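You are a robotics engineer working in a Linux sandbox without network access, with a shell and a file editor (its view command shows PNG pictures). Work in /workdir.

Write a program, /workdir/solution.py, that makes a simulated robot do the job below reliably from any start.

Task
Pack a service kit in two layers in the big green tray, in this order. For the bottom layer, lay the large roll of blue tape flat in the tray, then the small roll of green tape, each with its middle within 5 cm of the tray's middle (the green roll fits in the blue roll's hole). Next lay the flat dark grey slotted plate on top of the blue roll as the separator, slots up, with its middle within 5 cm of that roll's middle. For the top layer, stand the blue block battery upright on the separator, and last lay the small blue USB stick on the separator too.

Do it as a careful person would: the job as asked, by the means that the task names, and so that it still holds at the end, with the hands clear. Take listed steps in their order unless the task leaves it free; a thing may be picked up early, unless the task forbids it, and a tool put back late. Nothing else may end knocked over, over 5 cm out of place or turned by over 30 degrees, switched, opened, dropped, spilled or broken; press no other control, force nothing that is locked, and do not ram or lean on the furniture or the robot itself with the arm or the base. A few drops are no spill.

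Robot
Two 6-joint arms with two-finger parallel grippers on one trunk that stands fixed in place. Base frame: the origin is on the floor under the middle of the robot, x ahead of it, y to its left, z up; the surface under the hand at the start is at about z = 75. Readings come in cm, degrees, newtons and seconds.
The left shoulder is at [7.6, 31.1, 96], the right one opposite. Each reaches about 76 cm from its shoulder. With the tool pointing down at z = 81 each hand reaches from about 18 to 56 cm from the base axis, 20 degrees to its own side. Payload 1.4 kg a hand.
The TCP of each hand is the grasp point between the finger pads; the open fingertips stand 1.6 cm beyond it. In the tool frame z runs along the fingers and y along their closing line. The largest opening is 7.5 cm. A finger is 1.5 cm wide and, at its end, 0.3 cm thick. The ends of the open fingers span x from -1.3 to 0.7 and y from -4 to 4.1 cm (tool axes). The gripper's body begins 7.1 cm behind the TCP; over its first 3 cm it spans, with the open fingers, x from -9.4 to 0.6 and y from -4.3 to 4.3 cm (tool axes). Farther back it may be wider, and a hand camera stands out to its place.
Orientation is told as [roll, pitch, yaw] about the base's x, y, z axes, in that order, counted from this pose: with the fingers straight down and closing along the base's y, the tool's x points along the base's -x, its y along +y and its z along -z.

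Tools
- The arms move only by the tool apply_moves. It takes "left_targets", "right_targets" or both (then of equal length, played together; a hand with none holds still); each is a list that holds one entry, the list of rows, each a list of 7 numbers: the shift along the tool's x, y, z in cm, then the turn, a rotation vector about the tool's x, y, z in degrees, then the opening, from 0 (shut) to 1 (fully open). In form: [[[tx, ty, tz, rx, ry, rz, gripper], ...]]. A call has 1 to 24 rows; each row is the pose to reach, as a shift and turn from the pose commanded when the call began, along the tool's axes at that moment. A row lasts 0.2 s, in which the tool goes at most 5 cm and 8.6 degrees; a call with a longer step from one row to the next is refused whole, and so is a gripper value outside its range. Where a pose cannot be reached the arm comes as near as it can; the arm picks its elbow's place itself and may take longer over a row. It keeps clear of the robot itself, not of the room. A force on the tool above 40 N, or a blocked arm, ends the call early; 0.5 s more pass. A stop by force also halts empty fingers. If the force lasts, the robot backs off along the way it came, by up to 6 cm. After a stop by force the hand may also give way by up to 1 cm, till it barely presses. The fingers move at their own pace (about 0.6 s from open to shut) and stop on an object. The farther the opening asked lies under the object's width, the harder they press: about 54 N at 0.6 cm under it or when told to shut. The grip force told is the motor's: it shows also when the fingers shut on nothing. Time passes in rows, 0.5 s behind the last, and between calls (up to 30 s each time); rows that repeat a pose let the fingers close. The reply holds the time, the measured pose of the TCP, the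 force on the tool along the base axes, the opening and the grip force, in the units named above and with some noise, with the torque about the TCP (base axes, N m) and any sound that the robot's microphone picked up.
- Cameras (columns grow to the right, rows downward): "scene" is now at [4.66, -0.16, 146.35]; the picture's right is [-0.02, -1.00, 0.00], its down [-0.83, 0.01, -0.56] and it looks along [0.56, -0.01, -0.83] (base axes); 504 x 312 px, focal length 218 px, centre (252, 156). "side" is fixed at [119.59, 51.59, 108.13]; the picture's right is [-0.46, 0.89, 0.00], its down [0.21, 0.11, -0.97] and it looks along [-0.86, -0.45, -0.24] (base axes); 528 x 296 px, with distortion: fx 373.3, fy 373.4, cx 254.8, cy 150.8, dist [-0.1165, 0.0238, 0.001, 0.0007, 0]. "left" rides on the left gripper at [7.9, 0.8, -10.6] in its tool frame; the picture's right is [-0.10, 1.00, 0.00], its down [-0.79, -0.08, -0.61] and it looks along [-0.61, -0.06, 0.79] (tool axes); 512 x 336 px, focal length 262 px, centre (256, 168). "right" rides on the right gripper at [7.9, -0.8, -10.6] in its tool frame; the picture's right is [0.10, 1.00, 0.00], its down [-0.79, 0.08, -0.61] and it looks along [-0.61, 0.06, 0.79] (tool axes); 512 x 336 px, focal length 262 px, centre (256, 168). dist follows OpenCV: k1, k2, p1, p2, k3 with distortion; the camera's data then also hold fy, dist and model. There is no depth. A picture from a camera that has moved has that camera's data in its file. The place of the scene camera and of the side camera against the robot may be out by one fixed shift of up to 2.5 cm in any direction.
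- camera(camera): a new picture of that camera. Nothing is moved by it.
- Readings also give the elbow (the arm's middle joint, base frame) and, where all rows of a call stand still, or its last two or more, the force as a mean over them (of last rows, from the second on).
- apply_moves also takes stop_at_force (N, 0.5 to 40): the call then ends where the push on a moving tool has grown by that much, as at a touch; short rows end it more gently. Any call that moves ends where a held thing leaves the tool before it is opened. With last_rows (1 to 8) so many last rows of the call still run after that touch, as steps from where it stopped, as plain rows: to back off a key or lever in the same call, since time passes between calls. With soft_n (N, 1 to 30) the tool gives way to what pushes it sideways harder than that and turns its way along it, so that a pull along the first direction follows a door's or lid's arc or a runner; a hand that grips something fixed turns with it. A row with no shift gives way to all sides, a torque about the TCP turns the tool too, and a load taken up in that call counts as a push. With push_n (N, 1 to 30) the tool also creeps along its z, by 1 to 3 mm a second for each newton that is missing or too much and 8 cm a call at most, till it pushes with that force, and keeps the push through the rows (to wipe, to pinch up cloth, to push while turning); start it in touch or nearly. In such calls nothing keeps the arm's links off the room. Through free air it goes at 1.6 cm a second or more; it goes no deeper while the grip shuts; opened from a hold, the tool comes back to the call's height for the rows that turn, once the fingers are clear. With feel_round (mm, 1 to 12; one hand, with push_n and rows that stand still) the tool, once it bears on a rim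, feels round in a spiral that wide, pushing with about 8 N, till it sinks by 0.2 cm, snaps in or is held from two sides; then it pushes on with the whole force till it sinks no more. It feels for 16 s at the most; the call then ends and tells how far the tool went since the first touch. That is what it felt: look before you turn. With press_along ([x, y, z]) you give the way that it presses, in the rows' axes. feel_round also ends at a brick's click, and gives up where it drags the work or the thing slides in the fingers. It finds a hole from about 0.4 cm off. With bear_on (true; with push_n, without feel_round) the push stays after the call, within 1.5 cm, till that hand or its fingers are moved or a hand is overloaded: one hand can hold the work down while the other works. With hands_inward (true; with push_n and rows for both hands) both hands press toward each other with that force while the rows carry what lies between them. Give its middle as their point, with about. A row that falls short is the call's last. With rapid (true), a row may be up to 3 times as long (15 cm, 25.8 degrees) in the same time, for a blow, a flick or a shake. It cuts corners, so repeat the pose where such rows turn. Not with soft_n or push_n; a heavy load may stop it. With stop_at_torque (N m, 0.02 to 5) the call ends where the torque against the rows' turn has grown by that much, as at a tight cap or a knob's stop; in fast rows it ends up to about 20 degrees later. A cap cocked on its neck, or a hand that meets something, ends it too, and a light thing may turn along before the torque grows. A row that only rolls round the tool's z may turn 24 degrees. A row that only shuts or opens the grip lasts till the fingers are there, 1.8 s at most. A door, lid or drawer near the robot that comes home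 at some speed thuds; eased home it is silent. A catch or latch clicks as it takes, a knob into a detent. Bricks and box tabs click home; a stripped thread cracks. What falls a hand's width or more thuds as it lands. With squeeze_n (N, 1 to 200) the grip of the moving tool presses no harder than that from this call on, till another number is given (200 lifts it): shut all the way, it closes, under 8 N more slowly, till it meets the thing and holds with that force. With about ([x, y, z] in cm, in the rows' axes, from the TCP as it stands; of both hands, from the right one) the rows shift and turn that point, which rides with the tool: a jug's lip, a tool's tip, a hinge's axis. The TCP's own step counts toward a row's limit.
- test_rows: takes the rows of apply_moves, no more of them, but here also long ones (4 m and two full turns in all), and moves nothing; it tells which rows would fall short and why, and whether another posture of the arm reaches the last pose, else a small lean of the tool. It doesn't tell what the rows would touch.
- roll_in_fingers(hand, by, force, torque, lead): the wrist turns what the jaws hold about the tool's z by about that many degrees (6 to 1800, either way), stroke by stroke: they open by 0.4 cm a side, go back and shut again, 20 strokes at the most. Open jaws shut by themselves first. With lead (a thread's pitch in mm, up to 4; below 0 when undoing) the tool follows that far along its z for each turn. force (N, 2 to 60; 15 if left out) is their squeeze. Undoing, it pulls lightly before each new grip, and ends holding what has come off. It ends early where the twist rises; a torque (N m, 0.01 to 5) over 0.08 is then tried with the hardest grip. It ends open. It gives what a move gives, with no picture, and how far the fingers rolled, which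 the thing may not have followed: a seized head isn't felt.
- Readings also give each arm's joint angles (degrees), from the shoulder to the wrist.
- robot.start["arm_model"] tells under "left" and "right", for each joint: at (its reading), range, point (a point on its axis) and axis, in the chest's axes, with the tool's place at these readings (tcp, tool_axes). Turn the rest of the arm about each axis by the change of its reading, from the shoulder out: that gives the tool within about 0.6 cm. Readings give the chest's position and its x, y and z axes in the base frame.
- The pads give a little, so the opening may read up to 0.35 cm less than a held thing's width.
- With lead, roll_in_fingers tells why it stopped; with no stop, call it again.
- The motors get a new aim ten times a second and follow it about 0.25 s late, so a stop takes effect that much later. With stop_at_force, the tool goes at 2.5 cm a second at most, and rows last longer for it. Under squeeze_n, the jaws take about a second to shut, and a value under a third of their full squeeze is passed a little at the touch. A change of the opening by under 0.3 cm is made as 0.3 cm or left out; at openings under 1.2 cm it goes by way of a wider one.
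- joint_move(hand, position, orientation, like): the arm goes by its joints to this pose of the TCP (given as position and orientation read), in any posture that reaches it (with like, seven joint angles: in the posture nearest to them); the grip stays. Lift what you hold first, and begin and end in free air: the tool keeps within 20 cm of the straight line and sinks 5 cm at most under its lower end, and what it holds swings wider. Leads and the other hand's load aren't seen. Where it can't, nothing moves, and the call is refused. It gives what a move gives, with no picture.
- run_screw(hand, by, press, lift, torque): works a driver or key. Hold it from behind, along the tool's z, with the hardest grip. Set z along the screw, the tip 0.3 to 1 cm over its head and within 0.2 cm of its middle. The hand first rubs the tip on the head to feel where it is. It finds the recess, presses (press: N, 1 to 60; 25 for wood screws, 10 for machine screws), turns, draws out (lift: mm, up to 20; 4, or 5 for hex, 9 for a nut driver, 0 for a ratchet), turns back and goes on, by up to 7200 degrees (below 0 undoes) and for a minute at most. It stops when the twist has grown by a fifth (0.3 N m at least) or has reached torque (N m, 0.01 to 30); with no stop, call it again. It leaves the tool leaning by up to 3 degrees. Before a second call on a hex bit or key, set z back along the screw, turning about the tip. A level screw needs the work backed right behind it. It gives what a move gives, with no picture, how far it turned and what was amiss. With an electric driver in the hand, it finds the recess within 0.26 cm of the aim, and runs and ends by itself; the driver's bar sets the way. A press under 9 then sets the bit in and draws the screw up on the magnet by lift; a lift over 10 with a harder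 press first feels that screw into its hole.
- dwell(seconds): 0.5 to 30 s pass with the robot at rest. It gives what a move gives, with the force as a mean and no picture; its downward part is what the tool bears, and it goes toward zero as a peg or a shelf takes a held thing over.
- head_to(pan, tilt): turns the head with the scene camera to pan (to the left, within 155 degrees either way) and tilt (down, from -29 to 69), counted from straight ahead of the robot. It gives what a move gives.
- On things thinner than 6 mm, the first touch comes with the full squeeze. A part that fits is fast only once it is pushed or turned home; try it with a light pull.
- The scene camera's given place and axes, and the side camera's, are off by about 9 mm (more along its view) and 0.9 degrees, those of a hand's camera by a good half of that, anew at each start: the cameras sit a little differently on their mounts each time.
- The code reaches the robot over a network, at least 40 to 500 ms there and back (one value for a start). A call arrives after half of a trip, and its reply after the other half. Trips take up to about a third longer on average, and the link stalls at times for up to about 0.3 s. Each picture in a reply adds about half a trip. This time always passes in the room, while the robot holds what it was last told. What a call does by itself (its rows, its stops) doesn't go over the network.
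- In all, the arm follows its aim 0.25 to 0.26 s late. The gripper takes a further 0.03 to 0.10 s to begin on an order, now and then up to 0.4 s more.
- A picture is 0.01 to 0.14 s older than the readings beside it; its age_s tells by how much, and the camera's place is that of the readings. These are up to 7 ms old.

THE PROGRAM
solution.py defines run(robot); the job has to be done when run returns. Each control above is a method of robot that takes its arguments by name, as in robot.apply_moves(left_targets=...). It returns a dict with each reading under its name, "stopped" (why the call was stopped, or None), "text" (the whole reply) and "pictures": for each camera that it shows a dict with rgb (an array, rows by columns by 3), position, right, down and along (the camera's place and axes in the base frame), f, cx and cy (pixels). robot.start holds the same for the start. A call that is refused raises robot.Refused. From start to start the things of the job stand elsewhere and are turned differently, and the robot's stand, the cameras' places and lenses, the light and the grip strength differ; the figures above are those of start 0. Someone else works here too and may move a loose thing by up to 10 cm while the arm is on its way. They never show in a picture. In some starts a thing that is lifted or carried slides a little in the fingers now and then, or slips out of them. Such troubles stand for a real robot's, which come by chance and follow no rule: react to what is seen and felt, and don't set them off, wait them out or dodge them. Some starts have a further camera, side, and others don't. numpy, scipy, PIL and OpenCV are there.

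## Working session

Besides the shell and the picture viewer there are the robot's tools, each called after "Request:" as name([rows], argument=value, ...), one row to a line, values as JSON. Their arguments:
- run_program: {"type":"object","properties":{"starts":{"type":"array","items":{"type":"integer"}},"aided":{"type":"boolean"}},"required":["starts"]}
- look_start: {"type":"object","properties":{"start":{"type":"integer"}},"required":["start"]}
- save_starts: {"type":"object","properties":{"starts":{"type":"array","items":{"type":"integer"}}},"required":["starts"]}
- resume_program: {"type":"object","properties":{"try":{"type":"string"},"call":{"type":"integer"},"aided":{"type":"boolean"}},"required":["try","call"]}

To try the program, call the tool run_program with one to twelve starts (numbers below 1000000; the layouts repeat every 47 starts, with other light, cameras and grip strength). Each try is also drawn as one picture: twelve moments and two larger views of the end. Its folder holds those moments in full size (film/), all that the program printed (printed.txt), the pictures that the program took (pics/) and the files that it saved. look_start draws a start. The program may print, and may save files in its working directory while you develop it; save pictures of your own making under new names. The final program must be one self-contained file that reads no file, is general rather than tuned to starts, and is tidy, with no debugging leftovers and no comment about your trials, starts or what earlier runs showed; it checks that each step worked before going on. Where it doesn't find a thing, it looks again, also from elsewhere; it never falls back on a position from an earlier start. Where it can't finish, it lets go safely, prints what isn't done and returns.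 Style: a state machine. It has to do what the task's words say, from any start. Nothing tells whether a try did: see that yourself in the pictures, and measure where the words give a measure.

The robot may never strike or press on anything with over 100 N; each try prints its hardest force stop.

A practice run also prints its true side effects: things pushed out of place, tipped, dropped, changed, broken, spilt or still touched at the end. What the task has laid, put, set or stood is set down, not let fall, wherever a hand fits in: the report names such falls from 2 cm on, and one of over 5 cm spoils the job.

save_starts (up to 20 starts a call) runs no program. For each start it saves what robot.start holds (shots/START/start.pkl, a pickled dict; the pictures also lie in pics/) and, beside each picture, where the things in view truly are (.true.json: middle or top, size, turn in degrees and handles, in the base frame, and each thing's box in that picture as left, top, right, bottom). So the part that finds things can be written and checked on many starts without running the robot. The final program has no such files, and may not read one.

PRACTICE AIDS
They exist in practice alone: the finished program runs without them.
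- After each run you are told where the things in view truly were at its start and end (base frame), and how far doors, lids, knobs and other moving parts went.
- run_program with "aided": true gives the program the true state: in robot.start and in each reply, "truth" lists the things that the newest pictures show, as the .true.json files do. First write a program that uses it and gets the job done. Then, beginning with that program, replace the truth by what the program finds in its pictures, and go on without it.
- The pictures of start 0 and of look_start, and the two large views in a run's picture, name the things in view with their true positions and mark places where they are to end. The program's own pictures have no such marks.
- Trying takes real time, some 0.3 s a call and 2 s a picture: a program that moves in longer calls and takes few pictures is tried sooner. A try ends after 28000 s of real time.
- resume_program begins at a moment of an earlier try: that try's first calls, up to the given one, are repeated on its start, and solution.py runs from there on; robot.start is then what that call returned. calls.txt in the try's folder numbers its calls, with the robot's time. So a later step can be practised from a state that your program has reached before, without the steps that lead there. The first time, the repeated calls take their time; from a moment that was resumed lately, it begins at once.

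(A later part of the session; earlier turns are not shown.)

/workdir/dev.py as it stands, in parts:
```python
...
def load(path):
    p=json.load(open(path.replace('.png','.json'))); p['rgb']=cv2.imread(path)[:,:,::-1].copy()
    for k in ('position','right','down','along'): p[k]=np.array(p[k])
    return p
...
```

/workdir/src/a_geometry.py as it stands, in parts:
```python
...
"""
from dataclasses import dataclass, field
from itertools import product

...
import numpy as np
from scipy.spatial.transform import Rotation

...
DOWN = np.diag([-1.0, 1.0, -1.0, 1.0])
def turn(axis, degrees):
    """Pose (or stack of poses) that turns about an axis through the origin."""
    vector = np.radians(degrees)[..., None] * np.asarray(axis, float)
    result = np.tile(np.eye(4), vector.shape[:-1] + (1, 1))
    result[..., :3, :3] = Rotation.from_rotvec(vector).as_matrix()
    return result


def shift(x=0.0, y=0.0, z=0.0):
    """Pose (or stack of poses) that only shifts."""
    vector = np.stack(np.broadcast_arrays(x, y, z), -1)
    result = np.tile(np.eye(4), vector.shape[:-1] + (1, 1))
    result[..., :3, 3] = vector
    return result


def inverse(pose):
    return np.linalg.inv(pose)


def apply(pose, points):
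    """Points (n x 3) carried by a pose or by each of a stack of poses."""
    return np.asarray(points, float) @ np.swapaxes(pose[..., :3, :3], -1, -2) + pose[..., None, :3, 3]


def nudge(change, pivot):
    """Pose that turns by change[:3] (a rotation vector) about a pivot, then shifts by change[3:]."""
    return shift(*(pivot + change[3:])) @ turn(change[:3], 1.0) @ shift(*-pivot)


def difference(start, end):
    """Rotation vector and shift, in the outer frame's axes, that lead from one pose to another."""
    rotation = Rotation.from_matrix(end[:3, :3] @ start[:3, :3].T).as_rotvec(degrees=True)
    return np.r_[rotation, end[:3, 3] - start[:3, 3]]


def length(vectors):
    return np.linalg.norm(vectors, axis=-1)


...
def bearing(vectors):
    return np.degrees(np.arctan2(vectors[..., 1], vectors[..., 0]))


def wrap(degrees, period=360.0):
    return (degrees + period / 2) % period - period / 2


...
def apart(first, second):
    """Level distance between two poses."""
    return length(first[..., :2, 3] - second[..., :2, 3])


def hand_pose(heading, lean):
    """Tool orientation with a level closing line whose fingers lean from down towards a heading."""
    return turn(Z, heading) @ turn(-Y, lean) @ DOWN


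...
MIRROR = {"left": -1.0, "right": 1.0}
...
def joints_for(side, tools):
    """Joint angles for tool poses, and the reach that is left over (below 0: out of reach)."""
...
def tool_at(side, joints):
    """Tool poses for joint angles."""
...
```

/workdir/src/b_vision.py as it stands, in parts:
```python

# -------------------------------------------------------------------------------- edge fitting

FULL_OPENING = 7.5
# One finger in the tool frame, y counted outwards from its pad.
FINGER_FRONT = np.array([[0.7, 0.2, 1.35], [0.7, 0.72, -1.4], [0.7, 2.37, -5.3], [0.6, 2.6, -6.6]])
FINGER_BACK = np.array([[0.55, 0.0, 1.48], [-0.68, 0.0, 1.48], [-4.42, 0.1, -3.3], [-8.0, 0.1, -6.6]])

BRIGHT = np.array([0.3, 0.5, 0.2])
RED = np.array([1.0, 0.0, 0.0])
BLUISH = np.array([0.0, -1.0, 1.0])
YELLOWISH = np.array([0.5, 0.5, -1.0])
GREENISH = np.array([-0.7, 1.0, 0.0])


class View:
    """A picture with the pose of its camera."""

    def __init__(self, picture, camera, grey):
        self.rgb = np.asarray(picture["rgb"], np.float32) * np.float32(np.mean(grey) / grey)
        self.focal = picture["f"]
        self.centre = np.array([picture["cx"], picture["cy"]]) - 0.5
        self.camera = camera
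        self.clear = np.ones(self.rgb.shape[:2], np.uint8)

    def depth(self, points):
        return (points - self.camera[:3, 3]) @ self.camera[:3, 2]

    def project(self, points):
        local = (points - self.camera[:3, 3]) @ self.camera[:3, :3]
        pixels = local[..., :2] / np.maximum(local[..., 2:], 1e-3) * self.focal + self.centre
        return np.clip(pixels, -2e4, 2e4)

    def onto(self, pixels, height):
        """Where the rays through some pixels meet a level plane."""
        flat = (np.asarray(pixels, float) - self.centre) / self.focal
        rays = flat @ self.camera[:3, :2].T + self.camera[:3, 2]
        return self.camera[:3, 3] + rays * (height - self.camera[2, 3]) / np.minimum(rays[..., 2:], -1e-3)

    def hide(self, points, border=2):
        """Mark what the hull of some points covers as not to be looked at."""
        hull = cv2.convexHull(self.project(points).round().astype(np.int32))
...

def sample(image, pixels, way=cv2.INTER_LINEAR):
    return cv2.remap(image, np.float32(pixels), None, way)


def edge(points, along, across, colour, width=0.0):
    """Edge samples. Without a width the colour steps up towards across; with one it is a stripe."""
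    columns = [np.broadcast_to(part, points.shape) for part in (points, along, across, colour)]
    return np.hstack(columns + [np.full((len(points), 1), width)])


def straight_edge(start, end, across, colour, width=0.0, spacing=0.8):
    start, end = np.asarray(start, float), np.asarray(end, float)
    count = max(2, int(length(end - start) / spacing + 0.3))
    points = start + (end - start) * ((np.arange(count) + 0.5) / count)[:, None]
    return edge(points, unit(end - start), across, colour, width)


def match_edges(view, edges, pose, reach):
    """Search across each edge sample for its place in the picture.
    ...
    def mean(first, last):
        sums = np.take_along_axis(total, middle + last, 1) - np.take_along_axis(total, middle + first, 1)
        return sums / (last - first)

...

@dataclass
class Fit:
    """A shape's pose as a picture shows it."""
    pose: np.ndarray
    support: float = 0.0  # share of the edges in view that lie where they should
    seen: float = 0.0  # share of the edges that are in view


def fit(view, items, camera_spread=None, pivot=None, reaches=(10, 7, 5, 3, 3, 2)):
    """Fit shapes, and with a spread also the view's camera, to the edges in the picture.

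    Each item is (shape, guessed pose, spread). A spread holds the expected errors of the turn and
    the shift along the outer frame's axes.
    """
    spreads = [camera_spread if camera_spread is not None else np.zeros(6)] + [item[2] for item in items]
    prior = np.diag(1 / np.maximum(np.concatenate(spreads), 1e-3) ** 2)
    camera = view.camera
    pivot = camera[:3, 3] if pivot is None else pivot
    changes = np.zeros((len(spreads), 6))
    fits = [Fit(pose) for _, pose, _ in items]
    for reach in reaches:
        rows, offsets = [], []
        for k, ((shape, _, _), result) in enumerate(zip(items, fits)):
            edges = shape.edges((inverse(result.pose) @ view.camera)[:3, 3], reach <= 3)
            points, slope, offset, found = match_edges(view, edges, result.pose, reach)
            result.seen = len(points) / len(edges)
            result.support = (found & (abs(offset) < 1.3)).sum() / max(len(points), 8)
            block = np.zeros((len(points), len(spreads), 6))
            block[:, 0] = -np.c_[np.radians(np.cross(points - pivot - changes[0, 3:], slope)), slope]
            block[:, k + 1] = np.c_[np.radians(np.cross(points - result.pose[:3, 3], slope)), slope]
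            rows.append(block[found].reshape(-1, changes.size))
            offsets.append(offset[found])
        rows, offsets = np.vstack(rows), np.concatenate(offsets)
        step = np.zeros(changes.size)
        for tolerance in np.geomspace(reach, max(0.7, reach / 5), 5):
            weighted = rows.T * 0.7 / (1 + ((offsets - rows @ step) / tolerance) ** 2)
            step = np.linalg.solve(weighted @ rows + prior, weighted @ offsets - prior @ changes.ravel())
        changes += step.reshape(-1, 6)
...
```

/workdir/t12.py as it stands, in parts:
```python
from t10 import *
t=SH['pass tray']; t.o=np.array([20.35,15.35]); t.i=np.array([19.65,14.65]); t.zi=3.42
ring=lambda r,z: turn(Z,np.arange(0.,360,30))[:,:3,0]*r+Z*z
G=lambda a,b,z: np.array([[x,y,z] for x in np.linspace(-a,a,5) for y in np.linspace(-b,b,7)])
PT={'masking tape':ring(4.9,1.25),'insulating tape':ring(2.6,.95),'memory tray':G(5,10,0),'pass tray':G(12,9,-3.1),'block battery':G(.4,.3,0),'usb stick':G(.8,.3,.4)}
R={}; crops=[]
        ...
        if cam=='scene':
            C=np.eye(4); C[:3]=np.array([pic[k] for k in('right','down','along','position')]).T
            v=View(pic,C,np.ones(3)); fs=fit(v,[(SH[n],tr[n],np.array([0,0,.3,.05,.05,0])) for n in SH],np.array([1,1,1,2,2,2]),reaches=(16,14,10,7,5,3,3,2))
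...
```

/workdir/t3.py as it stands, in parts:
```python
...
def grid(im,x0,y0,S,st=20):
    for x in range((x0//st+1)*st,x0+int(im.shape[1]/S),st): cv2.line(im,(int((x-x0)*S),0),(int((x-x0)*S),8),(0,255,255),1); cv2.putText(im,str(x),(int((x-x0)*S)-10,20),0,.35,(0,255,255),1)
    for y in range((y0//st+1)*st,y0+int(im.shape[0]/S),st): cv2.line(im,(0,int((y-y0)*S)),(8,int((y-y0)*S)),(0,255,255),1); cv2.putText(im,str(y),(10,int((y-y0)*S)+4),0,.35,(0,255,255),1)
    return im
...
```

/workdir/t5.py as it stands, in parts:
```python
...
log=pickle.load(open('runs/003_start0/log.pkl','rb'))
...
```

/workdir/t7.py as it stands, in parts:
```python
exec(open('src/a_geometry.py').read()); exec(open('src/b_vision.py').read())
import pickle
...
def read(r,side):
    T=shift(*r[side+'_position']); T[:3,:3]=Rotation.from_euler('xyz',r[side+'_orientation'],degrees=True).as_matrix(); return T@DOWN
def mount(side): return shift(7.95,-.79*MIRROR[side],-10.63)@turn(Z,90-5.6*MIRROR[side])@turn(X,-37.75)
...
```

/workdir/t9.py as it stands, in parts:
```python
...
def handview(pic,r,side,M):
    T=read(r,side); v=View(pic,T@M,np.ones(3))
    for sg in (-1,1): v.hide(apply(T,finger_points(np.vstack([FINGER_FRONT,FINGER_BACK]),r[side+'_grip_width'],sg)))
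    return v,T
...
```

View /workdir/v/a.png

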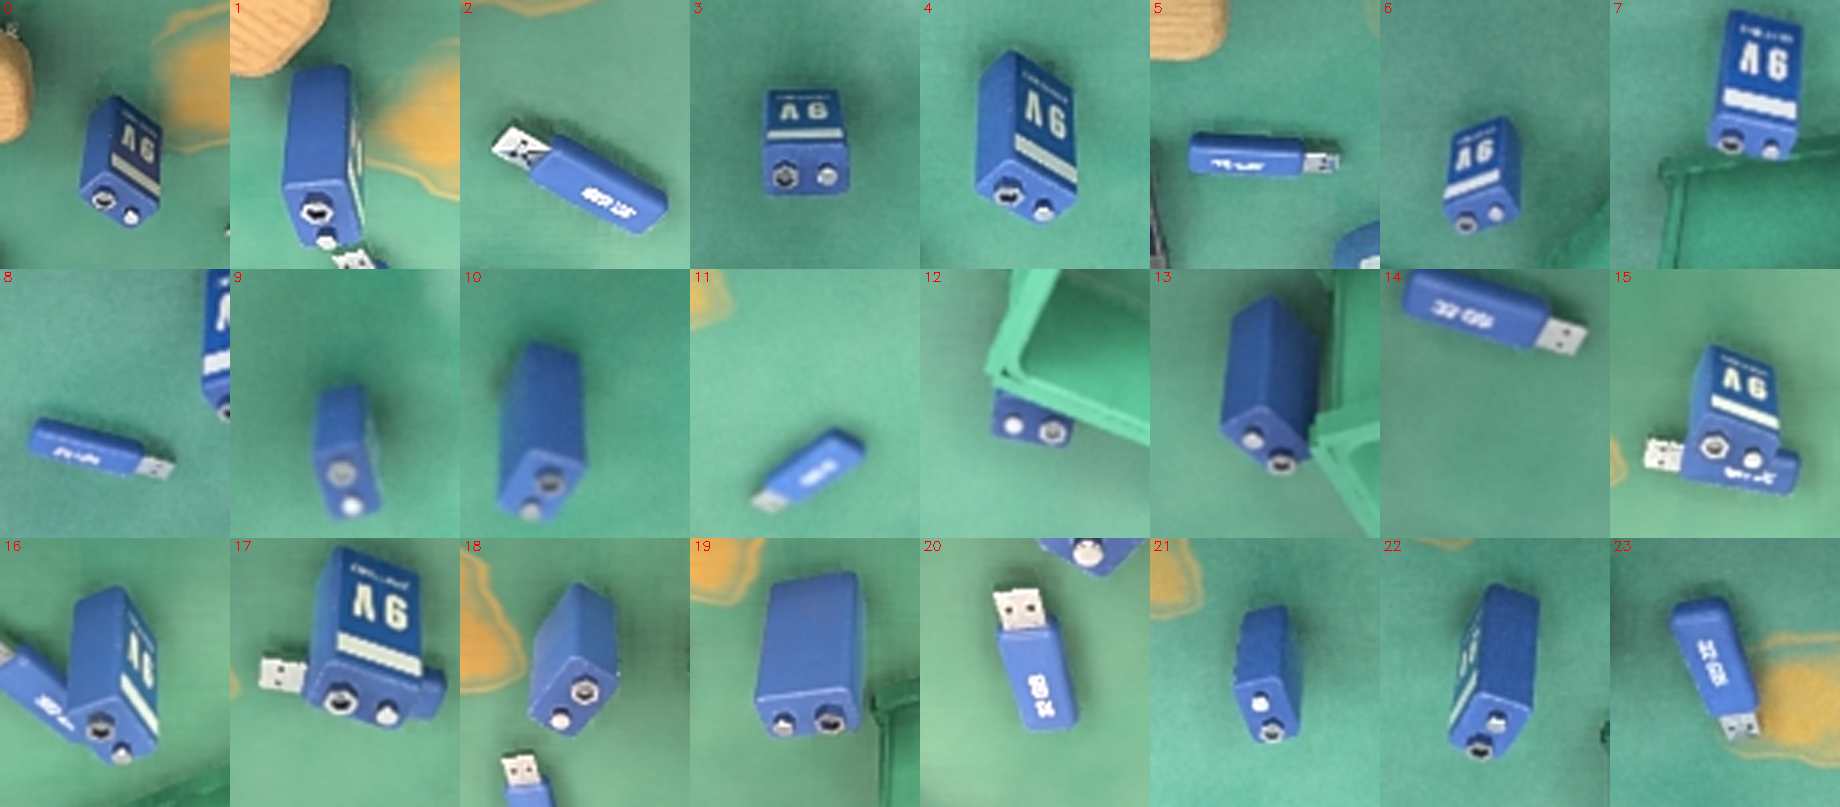

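```bash
cd /workdir && mkdir -p old && cp -r src old/ && mv t1.py t2.py t4.py t5.py t6.py t8.py t11.py t12.py t7.py t9.py t10.py old/ && rm src/kin0.py && python3 - <<'EOF'
s=open('src/b_vision.py').read()
a=s.index('def sample('); b=s.index('@dataclass\nclass Fit')
middle=s[a:b]
head='''

# -------------------------------------------------------------------------------- edge fitting

BRIGHT = np.array([0.3, 0.5, 0.2])
RED = np.array([1.0, 0.0, 0.0])
BLUISH = np.array([0.0, -1.0, 1.0])
YELLOWISH = np.array([0.5, 0.5, -1.0])
GREENISH = np.array([-0.7, 1.0, 0.0])


class Calibration:
    """What is known of the errors in a camera's told pose: their values and covariance."""

    def __init__(self, spread):
        self.errors = np.zeros(len(spread))
        self.doubt = np.diag(np.square(spread))
        self.drift = 0.01 * self.doubt


class View:
    """A picture with its camera's pose. The effect maps calibration errors to a nudge of it."""

    def __init__(self, picture, camera, calibration, effect=np.eye(6), pivot=None):
        self.rgb = np.asarray(picture["rgb"], np.float32)
        self.focal = picture["f"]
        self.centre = np.array([picture["cx"], picture["cy"]]) - 0.5
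        self.clear = np.ones(self.rgb.shape[:2], np.uint8)
        self.camera, self.calibration, self.effect = camera, calibration, effect
        self.pivot = camera[:3, 3] if pivot is None else pivot

    def depth(self, points):
        return (points - self.camera[:3, 3]) @ self.camera[:3, 2]

    def project(self, points):
        local = (points - self.camera[:3, 3]) @ self.camera[:3, :3]
        pixels = local[..., :2] / np.maximum(local[..., 2:], 1e-3) * self.focal + self.centre
        return np.clip(pixels, -2e4, 2e4)

    def hide(self, points, border=2):
        """Mark what the hull of some points covers as not to be looked at."""
        hull = cv2.convexHull(self.project(points).round().astype(np.int32))
        cv2.fillConvexPoly(self.clear, hull, 0)
        cv2.polylines(self.clear, [hull], True, 0, 2 * border)

    def learn(self, result):
        """Take over what a trusted fit tells about the camera."""
        self.camera = result.camera
        self.calibration.errors += result.errors
        self.calibration.doubt = result.doubt + self.calibration.drift


'''
tail='''@dataclass
class Fit:
    """A shape's pose as a picture shows it, and what follows from it for the camera."""
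    pose: np.ndarray
    support: float  # share of the edges in view that lie where they should
    seen: float  # share of the edges that are in view
    camera: np.ndarray
    errors: np.ndarray
    doubt: np.ndarray


def fit(view, shape, guess, spread, calibrate=False, reaches=(10, 7, 5, 3, 3, 2)):
    """Fit a shape, and with calibrate also the camera, to the edges in the picture.

    The spread holds the expected errors of the guess: turn and shift along the shape's own axes.
    """
    count = len(view.calibration.errors)
    axes = np.kron(np.eye(2), guess[:3, :3])
    prior = block_diag(inverse(view.calibration.doubt), np.diag(np.maximum(spread, 1e-3) ** -2.0))
    trial, pose, change = copy(view), guess, np.zeros(count + 6)
    for reach in reaches:
        edges = shape.edges((inverse(pose) @ trial.camera)[:3, 3], reach <= 3)
        points, slope, offset, found = match_edges(trial, edges, pose, reach)
        by_camera, by_shape = (np.c_[np.radians(np.cross(points - pivot, slope)), slope]
                               for pivot in (view.pivot, pose[:3, 3]))
        rows = np.c_[-by_camera @ view.effect * calibrate, by_shape @ axes]
        step = np.zeros(len(change))
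        for tolerance in np.geomspace(reach, max(0.7, reach / 5), 5):
            weighted = rows.T * found * 0.7 / (1 + ((offset - rows @ step) / tolerance) ** 2)
            doubt = inverse(weighted @ rows + prior)
            step = doubt @ (weighted @ offset - prior @ change)
        change += step
        trial.camera = nudge(view.effect @ change[:count], view.pivot) @ view.camera
        pose = nudge(axes @ change[count:], guess[:3, 3]) @ guess
    support = (found & (abs(offset) < 1.3)).sum() / max(len(points), 8)
    return Fit(pose, support, len(points) / len(edges), trial.camera, change[:count], doubt[:count, :count])
'''
open('src/b_vision.py','w').write(head+middle+tail)
s=open('src/a_geometry.py').read()
s=s.replace("from dataclasses import dataclass, field\n","from copy import copy\nfrom dataclasses import dataclass, field\n").replace("from scipy.spatial","from scipy.linalg import block_diag\nfrom scipy.spatial")
s=s.replace('''def hand_pose(''','''def grid(*ranges):
    """All combinations of some ranges, as one array for each range."""
    return np.array(np.meshgrid(*ranges, indexing="ij"), float).reshape(len(ranges), -1)


def box_points(half, counts=(2, 2, 2)):
    return grid(*(np.linspace(-size, size, count) for size, count in zip(half, counts))).T


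def circle(count):
    return turn(Z, np.arange(count) * 360 / count)[:, :3, 0]


def outside(excess):
    """Signed distance from a box, given how far points lie beyond its faces along each axis."""
    return length(np.maximum(excess, 0)) + np.minimum(excess.max(-1), 0)


def hand_pose(''')
open('src/a_geometry.py','w').write(s)
EOF
cat > src/c_shapes.py <<'EOF'


# -------------------------------------------------------------------------------------- shapes

FULL_OPENING = 7.5
# One finger in the tool frame, y counted outwards from its pad.
FINGER_FRONT = np.array([[0.7, 0.2, 1.35], [0.7, 0.72, -1.4], [0.7, 2.37, -5.3], [0.6, 2.6, -6.6]])
FINGER_BACK = np.array([[0.55, 0.0, 1.48], [-0.68, 0.0, 1.48], [-4.42, 0.1, -3.3], [-8.0, 0.1, -6.6]])


def finger_points(outline, opening, sign):
    return (outline + [0, opening / 2, 0]) * [1, sign, 1]


class Fingers:
    """The outline of the open fingers, by which a hand camera's place on its mount is measured."""

    def __init__(self, opening):
        self.opening = opening

    def edges(self, eye, fine):
        parts = []
        for sign in (-1, 1):
            front, back = (finger_points(line, self.opening, sign) for line in (FINGER_FRONT, FINGER_BACK))
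            for k, spacing in enumerate((0.15, 0.4)):
                parts.append(straight_edge(front[k], front[k + 1], sign * Y, BRIGHT, spacing=spacing))
                parts.append(straight_edge(back[k], back[k + 1], Z - X, BRIGHT, spacing=spacing))
        return np.vstack(parts)


def ramp(values, zero, one):
    return np.clip((values - zero) / (one - zero), 0, 1)


def hues(rgb):
    """Logarithms of red and of blue against green."""
    red, green, blue = np.moveaxis(np.log(rgb + 8), -1, 0)
    return red - green, blue - green


class Shape:
    """A thing's form, about its middle.

    A shape has: half (half its size), probes (points that show its colour), hull (points of its
    outline), evidence(rgb) (how well each pixel has its colour) and edges(eye, fine).
    """
    yaws = np.zeros(1)  # the turns and the step at which it is searched for
    step = 0.5
    attitudes = np.eye(4)[None]  # the ways it can rest, the right one first
    large = True  # whether it is large enough to calibrate a camera by

    def distance(self, points):
        return outside(abs(points) - self.half)

    def top(self, points):
        """Height of the surface that it offers under each point."""
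        return np.where(self.distance(points * [1, 1, 0]) < 0, self.half[2], -np.inf)


class Tray(Shape):
    half = np.array([20.35, 15.35, 3.5])
    wall, floor = 0.7, -3.1
    yaws, step = np.arange(0.0, 180, 6), 2.0
    probes = box_points([15, 10, 0], (6, 5, 1)) + Z * floor
    hull = box_points(half)

    def distance(self, points):
        beyond = (abs(points[..., :2]) - self.half[:2]).max(-1)
        return outside(np.stack([np.maximum(beyond, -beyond - self.wall), abs(points[..., 2]) - self.half[2]], -1))

    def top(self, points):
        return np.where((abs(points[..., :2]) < self.half[:2] - self.wall).all(-1), self.floor, -np.inf)

    def evidence(self, rgb):
        green = rgb[..., 1] - rgb[..., 0]
        return ramp(green / np.median(np.append(green[green > 30], 30)), 0.85, 1.4)

    def edges(self, eye, fine):
        parts = []
        for (out, along), sign in product(((X, Y), (Y, X)), (-1, 1)):
            middle, reach = (sign * out + Z) * self.half, along * (self.half - 1.5)
            parts.append(straight_edge(middle - reach, middle + reach, -sign * out, GREENISH, spacing=1.2))
            if sign * out @ (middle - eye) > 4:
                middle = middle - sign * out * self.wall - 0.1 * Z
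                parts.append(straight_edge(middle - reach, middle + reach, sign * out, BRIGHT, spacing=1.2))
        return np.vstack(parts)


def blue_evidence(rgb):
    return ramp(hues(rgb)[1], 0.08, 0.28)


def lime_evidence(rgb):
    red, blue = hues(rgb)
    return ramp(red - blue, -0.27, -0.12) * ramp(red, -0.15, -0.3) * ramp(blue, -0.15, -0.3)


class Roll(Shape):
    core = 0.3

    def __init__(self, radius, hole, height, colour, evidence):
        self.radius, self.hole, self.colour, self.evidence = radius, hole, colour, evidence
        self.half = np.array([radius, radius, height / 2])
        self.wall, self.midwall = radius - hole, (radius + hole) / 2
        self.probes = circle(16) * (self.midwall + self.core / 2) + Z * self.half
        self.hull = np.vstack([circle(16) * radius + sign * Z * self.half for sign in (-1, 1)])

    def distance(self, points):
        across = abs(length(points[..., :2]) - self.midwall) - self.wall / 2
        return outside(np.stack([across, abs(points[..., 2]) - self.half[2]], -1))

    def edges(self, eye, fine):
        out = circle(48)
        along, top = np.cross(Z, out), Z * self.half
        outline = out * (self.radius - 0.03) + np.where((out @ eye > self.radius)[:, None], -top, top)
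        return np.vstack([edge(out * (self.hole + self.core / 2) + top, along, out, RED, self.core),
                          edge(outline, along, -out, self.colour)])


class Plate(Shape):
    """The separator: a thin base with pairs of ribs along its x, each pair with a slot between."""
    half = np.array([6.03, 11.28, 0.5])
    base, rib_width = -0.25, 1.3
    ribs = 3.5 * (np.arange(6) - 2.5)
    yaws, step = np.arange(0.0, 180, 7.5), 1.2
    probes = box_points([5, 10, 0], (4, 7, 1))
    hull = box_points(half, (4, 7, 2))

    def evidence(self, rgb):
        red, blue = hues(rgb)
        return ramp(abs(red), 0.3, 0.18) * ramp(abs(blue), 0.25, 0.16) * ramp(rgb[..., 1], 185, 150)

    def edges(self, eye, fine):
        wide, long, top = self.half
        parts = []
        for sign in (-1, 1):
            end = 0.1 - top if sign * eye[1] > long else self.base
            parts.append(straight_edge([-wide, sign * long, end], [wide, sign * long, end], sign * Y, GREENISH))
            side = 0.1 - top if sign * eye[0] > wide else self.base
            for channel in 3.5 * np.arange(-3, 4):
                parts.append(straight_edge([sign * wide, channel - 0.7, side], [sign * wide, channel + 0.7, side],
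                                           sign * X, GREENISH, spacing=0.35))
        if fine:
            parts += [straight_edge([-wide, y, top], [wide, y, top], Y, -BRIGHT, 0.27) for y in self.ribs]
        return np.vstack(parts)


class Block(Shape):
    """A blue box with metal parts at one end."""
    yaws, step = np.arange(0.0, 180, 20), 0.4
    large = False

    def __init__(self, half, metal, attitudes):
        self.half, self.metal, self.attitudes = np.array(half), np.array(metal), np.array(attitudes)
        self.evidence = blue_evidence
        self.probes = box_points(self.half - 0.35, (3, 3, 3))
        self.hull = box_points(self.half)

    def edges(self, eye, fine):
        parts = []
        for k, first, second in product(range(3), (-1, 1), (-1, 1)):
            along, one, other = np.roll(np.eye(3), k, 0) * [[1], [first], [second]]
            middle, reach = (one + other) * (self.half - 0.04), along * (self.half - 0.15)
            if (one @ (eye - middle) > 0) != (other @ (eye - middle) > 0):
                parts.append(straight_edge(middle - reach, middle + reach, -one - other, BLUISH, spacing=0.25))
        return np.vstack(parts)


TRAY = Tray()
BLUE_ROLL = Roll(5.6, 3.8, 2.5, BLUISH, blue_evidence)
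GREEN_ROLL = Roll(3.1, 1.7, 1.9, YELLOWISH, lime_evidence)
PLATE = Plate()
BATTERY = Block([1.3, 0.88, 2.25], [[-0.65, 0, 2.5], [0.65, 0, 2.5]], [np.eye(4), turn(X, 90), turn(Y, 90)])
STICK = Block([2.25, 0.9, 0.45], [[2.9, -0.3, 0.2], [2.9, 0.3, 0.2]], [np.eye(4)])
EOF
cat > src/d_search.py <<'EOF'


# ------------------------------------------------------------------------------------ searching

RESTING = np.array([0, 0, 20, 3, 3, 0])


def colour_score(view, shape, poses):
    """For each pose: how much more of the shape's colour lies inside its outline than around it."""
    evidence = np.pad(np.where(view.clear, shape.evidence(view.rgb), 0.3), 1, constant_values=0.3)

    def mean_at(pixels):
        column, row = np.clip(np.round(pixels) + 1, 0, np.array(evidence.shape[::-1]) - 1).astype(int).T
        return evidence[row, column].mean(0)

    scores = mean_at(view.project(apply(poses, shape.probes[1::4]))) - 1
    likely = scores > -0.65
    rays = circle(24)[:, :2]
    hull = view.project(apply(poses[likely], shape.hull))
    middle = hull.mean(1, keepdims=True)
    margin = 1 + shape.step * view.focal / view.depth(poses[likely, None, :3, 3])
    around = middle + (((hull - middle) @ rays.T).max(1) + margin)[..., None] * rays
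    scores[likely] = mean_at(view.project(apply(poses[likely], shape.probes))) - mean_at(around)
    return scores


def best_guesses(poses, scores, count, spacing):
    """The best poses, leaving out those that are much like a better one."""
    guesses = []
    while len(guesses) < count and len(scores) and scores.max() > 0.15:
        best = poses[scores.argmax()]
        alike = abs(np.einsum("ij,nij->nj", best[:3, :3], poses[:, :3, :3])).min(1) > 0.9
        scores = np.where(alike & (apart(poses, best) < spacing), 0, scores)
        guesses.append(best)
    return guesses
EOF
cat > devlib.py <<'EOF'
import glob,pickle,json,time
for f in sorted(glob.glob('src/[a-y]_*.py')): exec(compile(open(f).read(),f,'exec'))
from mont import mont
np.set_printoptions(precision=2,suppress=True,linewidth=200)
NAMES={'masking tape':BLUE_ROLL,'insulating tape':GREEN_ROLL,'memory tray':PLATE,'pass tray':TRAY,'block battery':BATTERY,'usb stick':STICK}
def truth(s):
    tr={t['name']:shift(*t['centre'])@turn(Z,t['yaw']) for f in glob.glob(f'shots/{s}/pics/000_*.true.json') for t in json.load(open(f))['things'] if 'centre' in t}
    for n in tr: tr[n][2,3]=75+NAMES[n].half[2]
    return tr
def overlay(v,pairs,S=1.25):
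    im=cv2.resize(np.clip(v.rgb*(.6+.4*v.clear[...,None]),0,255).astype(np.uint8)[:,:,::-1],None,fx=S,fy=S,interpolation=cv2.INTER_CUBIC)
    for sh,T in pairs:
        E=sh.edges((inverse(T)@v.camera)[:3,3],True); P,_,o,f=match_edges(v,E,T,2)
        for u,oo,ff in zip(v.project(P),o,f): cv2.circle(im,tuple((((u+.5)*S-.5)*16).astype(int)),12,(0,255,255) if ff and abs(oo)<1.3 else (0,0,255),-1,cv2.LINE_AA,4)
    return im
def _read(r,side):
    T=shift(*r[side+'_position']); T[:3,:3]=Rotation.from_euler('xyz',r[side+'_orientation'],degrees=True).as_matrix(); return T@DOWN
def _mount(side): return shift(7.95,-.79*MIRROR[side],-10.63)@turn(Z,90-5.6*MIRROR[side])@turn(X,-37.75)
def _calib(pic,side):
    return fit(View(pic,_mount(side),Calibration([.4,.4,.4,.5,.5,.5])),Fingers(7.51),np.eye(4),np.zeros(6),True,(28,20,14,10,7,5,3,2)).camera
def _jac(side,T):
    q=joints_for(side,T)[0]; T0=tool_at(side,q); return np.array([difference(T0,t) for t in tool_at(side,q+.1*np.eye(6))]).T*10
def _handview(pic,r,side,M,cal):
    T=_read(r,side); j=_jac(side,T); j[3:]-=_jac(side,shift(42,-30*MIRROR[side],85)@DOWN)[3:]; E=np.c_[j,np.eye(6)[:,3:]]
    T=nudge(E@cal.errors,T[:3,3])@T; v=View(pic,T@M,cal,E,T[:3,3])
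    for sg in (-1,1): v.hide(apply(T,finger_points(np.vstack([FINGER_FRONT,FINGER_BACK]),r[side+'_grip_width'],sg)))
    v.hide(apply(T,box_points([5,6,.5])+[-4.4,0,-7.1]))
    return v
def _headview(pic):
    C=np.eye(4); C[:3]=np.array([pic[k] for k in('right','down','along','position')]).T
    return View(pic,C,Calibration([.7,.7,.7,1.5,1.5,1.5]))
EOF
cat > t1.py <<'EOF'
exec(open('devlib.py').read())
def hyp(sh,xr,yr):
    x,y,w=grid(np.arange(*xr,sh.step),np.arange(*yr,sh.step),np.arange(len(sh.yaws)))
    P=turn(Z,sh.yaws)[w.astype(int)]; P[:,0,3]=x;P[:,1,3]=y;P[:,2,3]=75+sh.half[2]; return P
def err(n,P,T):
    d=(inverse(T)@P); return np.r_[d[:2,3],wrap(bearing(d[:3,0]),180) if len(NAMES[n].yaws)>1 else 0]
ims=[]
for s in (1,3,4,5,6,7,11,22):
    d=pickle.load(open(f'shots/{s}/start.pkl','rb')); M={k:_calib(d['pictures'][k],k) for k in MIRROR}; tr=truth(s)
    cal={k:Calibration([.3,.3,.5,2.2,1.2,2.2,.15,.15,.15]) for k in MIRROR}
    for cam,tag,pic,st in pickle.load(open(f'runs/004_start{s}/log.pkl','rb')):
        if cam=='scene':
            v=_headview(pic); out=[]
            for n in ['pass tray','masking tape','memory tray','insulating tape','block battery','usb stick']:
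                sh=NAMES[n]; t0=time.time(); P=hyp(sh,(20,85),(-60,60)); sc=colour_score(v,sh,P); G=best_guesses(P,sc,4,3)
                F=[fit(v,sh,g,RESTING,sh.large) for g in G]; f=max(F,key=lambda f:f.support)
                if sh.large and f.support>.7: v.learn(f)
                out.append(f"{n[:4]} {sc.max():.2f} {[round(float(f.support),2) for f in F]} {err(n,f.pose,tr[n])} {time.time()-t0:.1f}s")
            print(s,' | '.join(out))
        elif tag!='tray':
            n={'blue':'masking tape','green':'insulating tape','plate':'memory tray','battery':'block battery','usb':'usb stick'}[tag]; sh=NAMES[n]
            v=_handview(pic,st,cam,M[cam],cal[cam]); c=tr[n][:3,3]; P=hyp(sh,(c[0]-12,c[0]+12),(c[1]-12,c[1]+12)); sc=colour_score(v,sh,P); G=best_guesses(P,sc,4,3)
            if not G: print('   ',tag,'none'); continue
            F=[fit(v,sh,g,RESTING,sh.large) for g in G]; f=max(F,key=lambda f:f.support)
            if sh.large and f.support>.7: v.learn(f)
            print('   ',tag,f'{sc.max():.2f}',[round(float(f.support),2) for f in F],f'{f.seen:.2f}',err(n,f.pose,tr[n]))
EOF
time python3 t1.py
```

```text
Traceback (most recent call last):
  File "/workdir/t1.py", line 9, in <module>
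    d=pickle.load(open(f'shots/{s}/start.pkl','rb')); M={k:_calib(d['pictures'][k],k) for k in MIRROR}; tr=truth(s)
                                                                                                           ~~~~~^^^
  File "<string>", line 8, in truth
KeyError: 'bench brush'

real	0m0.388s
user	0m0.480s
sys	0m0.052s
```

```bash
cd /workdir && sed -i "s/if 'centre' in t}/if t['name'] in NAMES}/" devlib.py && python3 - <<'EOF'
import glob,json,collections
C=collections.defaultdict(list)
for f in glob.glob('shots/*/pics/000_*.true.json'):
    for t in json.load(open(f))['things']: C[t['name']].append(t)
for k,v in C.items(): print(k,len(v),v[0].get('size'),v[0].get('centre'))
EOF
time python3 t1.py
```

```text
masking tape 144 [11.2, 11.2, 2.5] [63.8, 45.2, 76.2]
pass crate 144 [39.2, 29.2] None
insulating tape 144 [6.2, 6.2, 1.9] [43.4, 34.0, 75.9]
memory tray 144 [12.0, 22.5, 1.0] [39.9, -37.8, 75.5]
block battery 144 [2.6, 1.8, 4.8] [54.1, -35.0, 77.4]
usb stick 144 [5.8, 1.8, 0.9] [75.4, -32.1, 75.4]
pass tray 144 [40.0, 30.0, 7.0] [50.1, 4.7, 78.5]
bench brush 108 [9.5, 3.6, 3.4] [65.0, -38.0, 76.7]
1 pass 0.80 [1.0, 1.0, 0.26, 0.64] [-0.92  0.7  -0.19] 0.2s | mask 1.00 [0.97, 0.32, 0.39, 0.49] [ 0.92 -0.72  0.  ] 0.0s | memo 0.95 [0.82, 0.82, 0.82, 0.82] [-0.72 -1.73 -0.13] 0.6s | insu 0.98 [0.99, 0.32, 0.16] [1.12 0.55 0.  ] 0.0s | bloc 0.79 [0.86, 0.81, 0.81, 0.45] [-40.35 -43.43 -27.49] 0.3s | usb  0.86 [0.56, 0.64, 0.84, 0.62] [-44.59 -33.11  -2.77] 0.3s
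    blue 1.00 [1.0, 0.08, 0.13] 1.00 [-0.12  0.04  0.  ]
    green 1.00 [0.99] 1.00 [-0.27  0.    0.  ]
    plate 0.86 [0.99, 0.39, 0.51, 0.16] 0.89 [ 0.02  0.3  -1.22]
    plate 0.76 [0.97, 0.67, 0.76, 0.1] 0.81 [-0.02 -0.01 -0.12]
    battery 0.86 [0.44, 0.46, 1.0, 0.98] 1.00 [-0.17  0.08 -2.  ]
    battery 0.98 [0.8, 0.78, 0.67, 0.45] 1.00 [ -0.05   0.58 -10.9 ]
    usb 0.91 [0.82, 0.48, 0.68, 0.38] 1.00 [-1.07  0.54 -1.91]
3 pass 0.76 [1.0, 1.0, 0.69, 1.0] [-0.36 -1.72 -0.86] 0.1s | mask 0.96 [1.0, 0.44, 0.43, 0.47] [1.86 0.08 0.  ] 0.1s | memo 0.79 [0.82, 0.82, 0.82, 0.82] [ 1.07  0.27 -0.67] 0.8s | insu 0.69 [1.0] [-0.39 -1.6   0.  ] 0.0s | bloc 0.96 [1.0, 0.98, 0.98, 1.0] [ 1.92 -0.51 17.2 ] 0.4s | usb  0.98 [0.58, 1.0, 1.0, 0.74] [-2.89  0.29 -1.15] 0.4s
    blue 1.00 [1.0, 0.15, 0.11] 1.00 [0.08 0.06 0.  ]
    green 0.79 [0.98] 1.00 [-0.02 -0.05  0.  ]
    plate 0.82 [0.99, 0.65, 0.17, 0.99] 0.91 [-0.11 -0.14  1.92]
    plate 0.73 [0.99, 0.68, 0.16, 0.8] 0.75 [-0.04 -0.09  1.75]
    battery 0.83 [1.0, 0.92, 0.64, 0.62] 1.00 [-0.13  0.04  2.3 ]
    battery 0.89 [1.0, 1.0, 0.69, 0.75] 1.00 [-0.09  0.3  -0.86]
    usb 0.99 [1.0, 0.68, 0.72, 0.5] 1.00 [-0.51 -0.62  2.19]
4 pass 0.84 [1.0, 1.0, 1.0, 1.0] [-2.22 -1.5   1.26] 0.1s | mask 1.00 [1.0, 0.43, 0.39, 0.46] [ 1.73 -1.88  0.  ] 0.0s | memo 1.00 [0.98, 0.98, 0.98, 0.98] [-2.3  -2.01  0.41] 0.4s | insu 0.94 [1.0] [1.77 1.4  0.  ] 0.0s | bloc 0.89 [1.0, 1.0, 1.0, 0.83] [ 1.23  2.84 10.41] 0.4s | usb  0.94 [1.0, 1.0, 0.8, 0.78] [ 2.39  6.25 67.42] 0.4s
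    blue 1.00 [1.0, 0.06] 1.00 [0.22 0.15 0.  ]
    green 0.38 [1.0] 1.00 [0.03 0.34 0.  ]
    plate 0.83 [0.97, 0.63, 0.15, 0.18] 0.86 [-0.44  0.44 -5.18]
    plate 0.85 [1.0, 0.55, 0.15, 0.24] 0.88 [-0.24  0.05 -3.45]
    battery 0.88 [1.0, 1.0, 0.75, 0.77] 1.00 [ 0.33  0.9  -1.34]
    battery 0.86 [0.48, 0.59, 0.59, 0.56] 1.00 [-1.   -2.63  6.98]
    usb 0.99 [1.0, 1.0, 0.66, 0.68] 1.00 [-0.16 -1.68 -5.05]
5 pass 0.86 [1.0, 1.0, 1.0, 0.35] [-0.48 -0.58  0.24] 0.1s | mask 1.00 [1.0, 0.48, 0.48, 0.53] [-0.87  0.06  0.  ] 0.0s | memo 1.00 [1.0, 1.0, 0.23, 1.0] [-0.39 -0.29  0.11] 0.3s | insu 1.00 [0.81, 0.4, 0.81, 0.24] [ 0.47 -0.35  0.  ] 0.0s | bloc 0.77 [0.83, 0.84, 0.5, 0.84] [-30.27 -57.22   7.17] 0.5s | usb  0.82 [0.66, 0.58, 0.5, 0.44] [-38.8   46.57 -85.31] 0.4s
    blue 1.00 [1.0, 0.05] 1.00 [-0.03 -0.03  0.  ]
    green 0.96 [0.96, 0.08] 1.00 [-0.03  0.02  0.  ]
    plate 0.71 [0.4, 0.99, 0.16, 0.16] 0.87 [-0.31  0.22 -1.43]
    plate 0.78 [0.99, 0.1, 0.52, 0.41] 0.78 [-0.17  0.07 -1.52]
    battery 0.88 [0.81, 0.81, 0.83, 0.34] 1.00 [-0.46  0.07 -4.1 ]
    battery 0.96 [1.0, 0.56, 0.38, 0.34] 1.00 [-0.39  0.24  0.52]
    usb 0.95 [0.96, 0.98, 0.98, 0.94] 1.00 [0.3  0.46 0.16]
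6 pass 0.81 [0.55, 0.49, 1.0, 1.0] [ 1.07  2.79 -0.68] 0.1s | mask 1.00 [0.94, 0.34, 0.34, 0.26] [1.54 3.13 0.  ] 0.0s | memo 0.98 [0.82, 0.82, 0.82, 0.82] [-0.73  1.52 -0.95] 0.4s | insu 0.96 [0.8, 0.35, 0.22] [-2.14 -2.47  0.  ] 0.0s | bloc 0.75 [0.81, 0.78, 0.78, 0.69] [ 37.53 -15.87 -77.99] 0.5s | usb  0.81 [0.46, 0.6, 0.76, 0.56] [52.93  7.74 76.03] 0.4s
    blue 1.00 [1.0, 0.07, 0.15, 0.07] 1.00 [-0.05  0.    0.  ]
    green 0.99 [0.92] 1.00 [0.01 0.09 0.  ]
    plate 0.91 [1.0, 0.16, 0.55, 0.73] 0.96 [-0.01 -0.09  0.43]
    plate 0.77 [0.98, 0.69, 0.73, 0.16] 0.76 [-0.05 -0.06 -0.02]
    battery 0.40 [0.36, 0.38, 0.34, 0.38] 1.00 [-0.16  0.21 87.74]
    battery 1.00 [0.91, 0.7, 0.69, 0.69] 1.00 [ 0.24 -0.31 -4.11]
    usb 0.94 [0.46, 0.28, 0.28, 0.44] 1.00 [-1.2   2.2   0.39]
7 pass 0.85 [1.0, 1.0, 1.0, 0.58] [-2.99 -0.03 -0.54] 0.1s | mask 1.00 [1.0, 0.47, 0.44, 0.43] [-2.28  2.22  0.  ] 0.0s | memo 1.00 [0.95, 0.68, 0.95, 0.95] [-1.82 -1.66  0.03] 0.5s | insu 0.98 [0.97, 0.42, 0.97] [2.29 1.91 0.  ] 0.0s | bloc 0.78 [0.8, 0.84, 0.91, 0.83] [ -0.21   2.72 -26.36] 0.5s | usb  0.85 [0.7, 0.58, 0.56, 0.8] [-58.74   2.43  39.77] 0.4s
    blue 1.00 [1.0, 0.08] 1.00 [0.09 0.27 0.  ]
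    green 0.76 [0.97, 0.03, 0.04] 1.00 [ 0.32 -0.53  0.  ]
    plate 0.76 [0.95, 0.6, 0.56, 0.13] 0.90 [-0.04  0.14  0.33]
    plate 0.86 [1.0, 0.19, 0.7, 0.66] 0.86 [ 0.07 -0.04  0.71]
    battery 0.73 [0.83, 0.7, 0.81, 0.64] 1.00 [-0.19 -0.02  2.14]
    battery 0.84 [0.41, 0.89, 0.31, 0.67] 1.00 [-0.08  0.14 -0.57]
    usb 0.87 [0.78, 0.58, 0.7, 0.4] 1.00 [-0.84  0.45 -9.77]
11 pass 0.82 [0.55, 1.0, 0.13, 0.13] [ 0.14 -0.96 -0.16] 0.1s | mask 1.00 [1.0, 0.42, 0.42, 0.42] [0.54 0.2  0.  ] 0.0s | memo 0.96 [0.98, 0.23, 0.98, 0.98] [ 0.84  1.11 -0.26] 0.4s | insu 0.96 [0.82, 0.34, 0.82] [ 0.66 -0.08  0.  ] 0.0s | bloc 0.77 [1.0, 0.84, 0.83, 0.83] [ 1.05  0.64 -0.08] 0.4s | usb  0.89 [1.0, 0.84, 0.6, 0.64] [  8.18  -2.24 -48.22] 0.4s
    blue 0.94 [1.0, 0.1, 0.13] 1.00 [-0.05 -0.49  0.  ]
    green 0.61 [0.85, 0.06, 0.1, 0.06] 1.00 [-0.07 -0.01  0.  ]
    plate 0.77 [0.94, 0.46, 0.14, 0.16] 0.95 [-0.23  0.1  -0.92]
    plate 0.85 [0.99, 0.12, 0.11, 0.7] 0.91 [-0.06 -0.   -0.41]
    battery 0.95 [1.0, 0.56, 1.0, 0.45] 1.00 [-0.05 -0.35  1.82]
    battery 1.00 [1.0, 1.0, 0.66, 0.69] 1.00 [-0.17 -0.3  -0.67]
    usb 0.94 [0.29, 0.88, 0.18, 0.88] 1.00 [-1.17 -0.15 -1.05]
22 pass 0.83 [0.66, 1.0, 1.0, 0.51] [-2.53  0.12 -0.36] 0.2s | mask 1.00 [1.0, 0.38, 0.39, 0.45] [-2.39 -0.86  0.  ] 0.1s | memo 0.93 [1.0, 0.26, 1.0, 1.0] [-2.37  0.22 -0.45] 0.4s | insu 0.98 [0.97, 0.35] [-0.61 -2.19  0.  ] 0.0s | bloc 0.89 [1.0, 0.97, 0.97, 0.91] [-1.62 -1.95 16.41] 0.4s | usb  0.94 [0.8, 1.0, 0.74, 0.62] [-1.75 -2.38 -0.89] 0.5s
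    blue 1.00 [1.0, 0.04, 0.04] 1.00 [0.09 0.03 0.  ]
    green 0.90 [0.99] 1.00 [0.06 0.17 0.  ]
    plate 0.79 [0.9, 0.68, 0.55, 0.2] 0.93 [-0.44 -0.2  -3.54]
    plate 0.86 [0.98, 0.14, 0.33, 0.67] 0.88 [ 0.15 -0.07 -0.76]
    battery 0.97 [1.0, 0.5, 1.0, 0.42] 1.00 [ 0.43  0.07 -2.14]
    battery 0.99 [0.73, 0.73, 0.94, 0.42] 1.00 [ 0.41 -0.08 -0.06]
    usb 1.00 [0.94, 0.68, 0.94, 0.7] 1.00 [-0.38 -0.2  -1.43]
real	0m16.255s
user	0m14.367s
sys	0m2.049s
```

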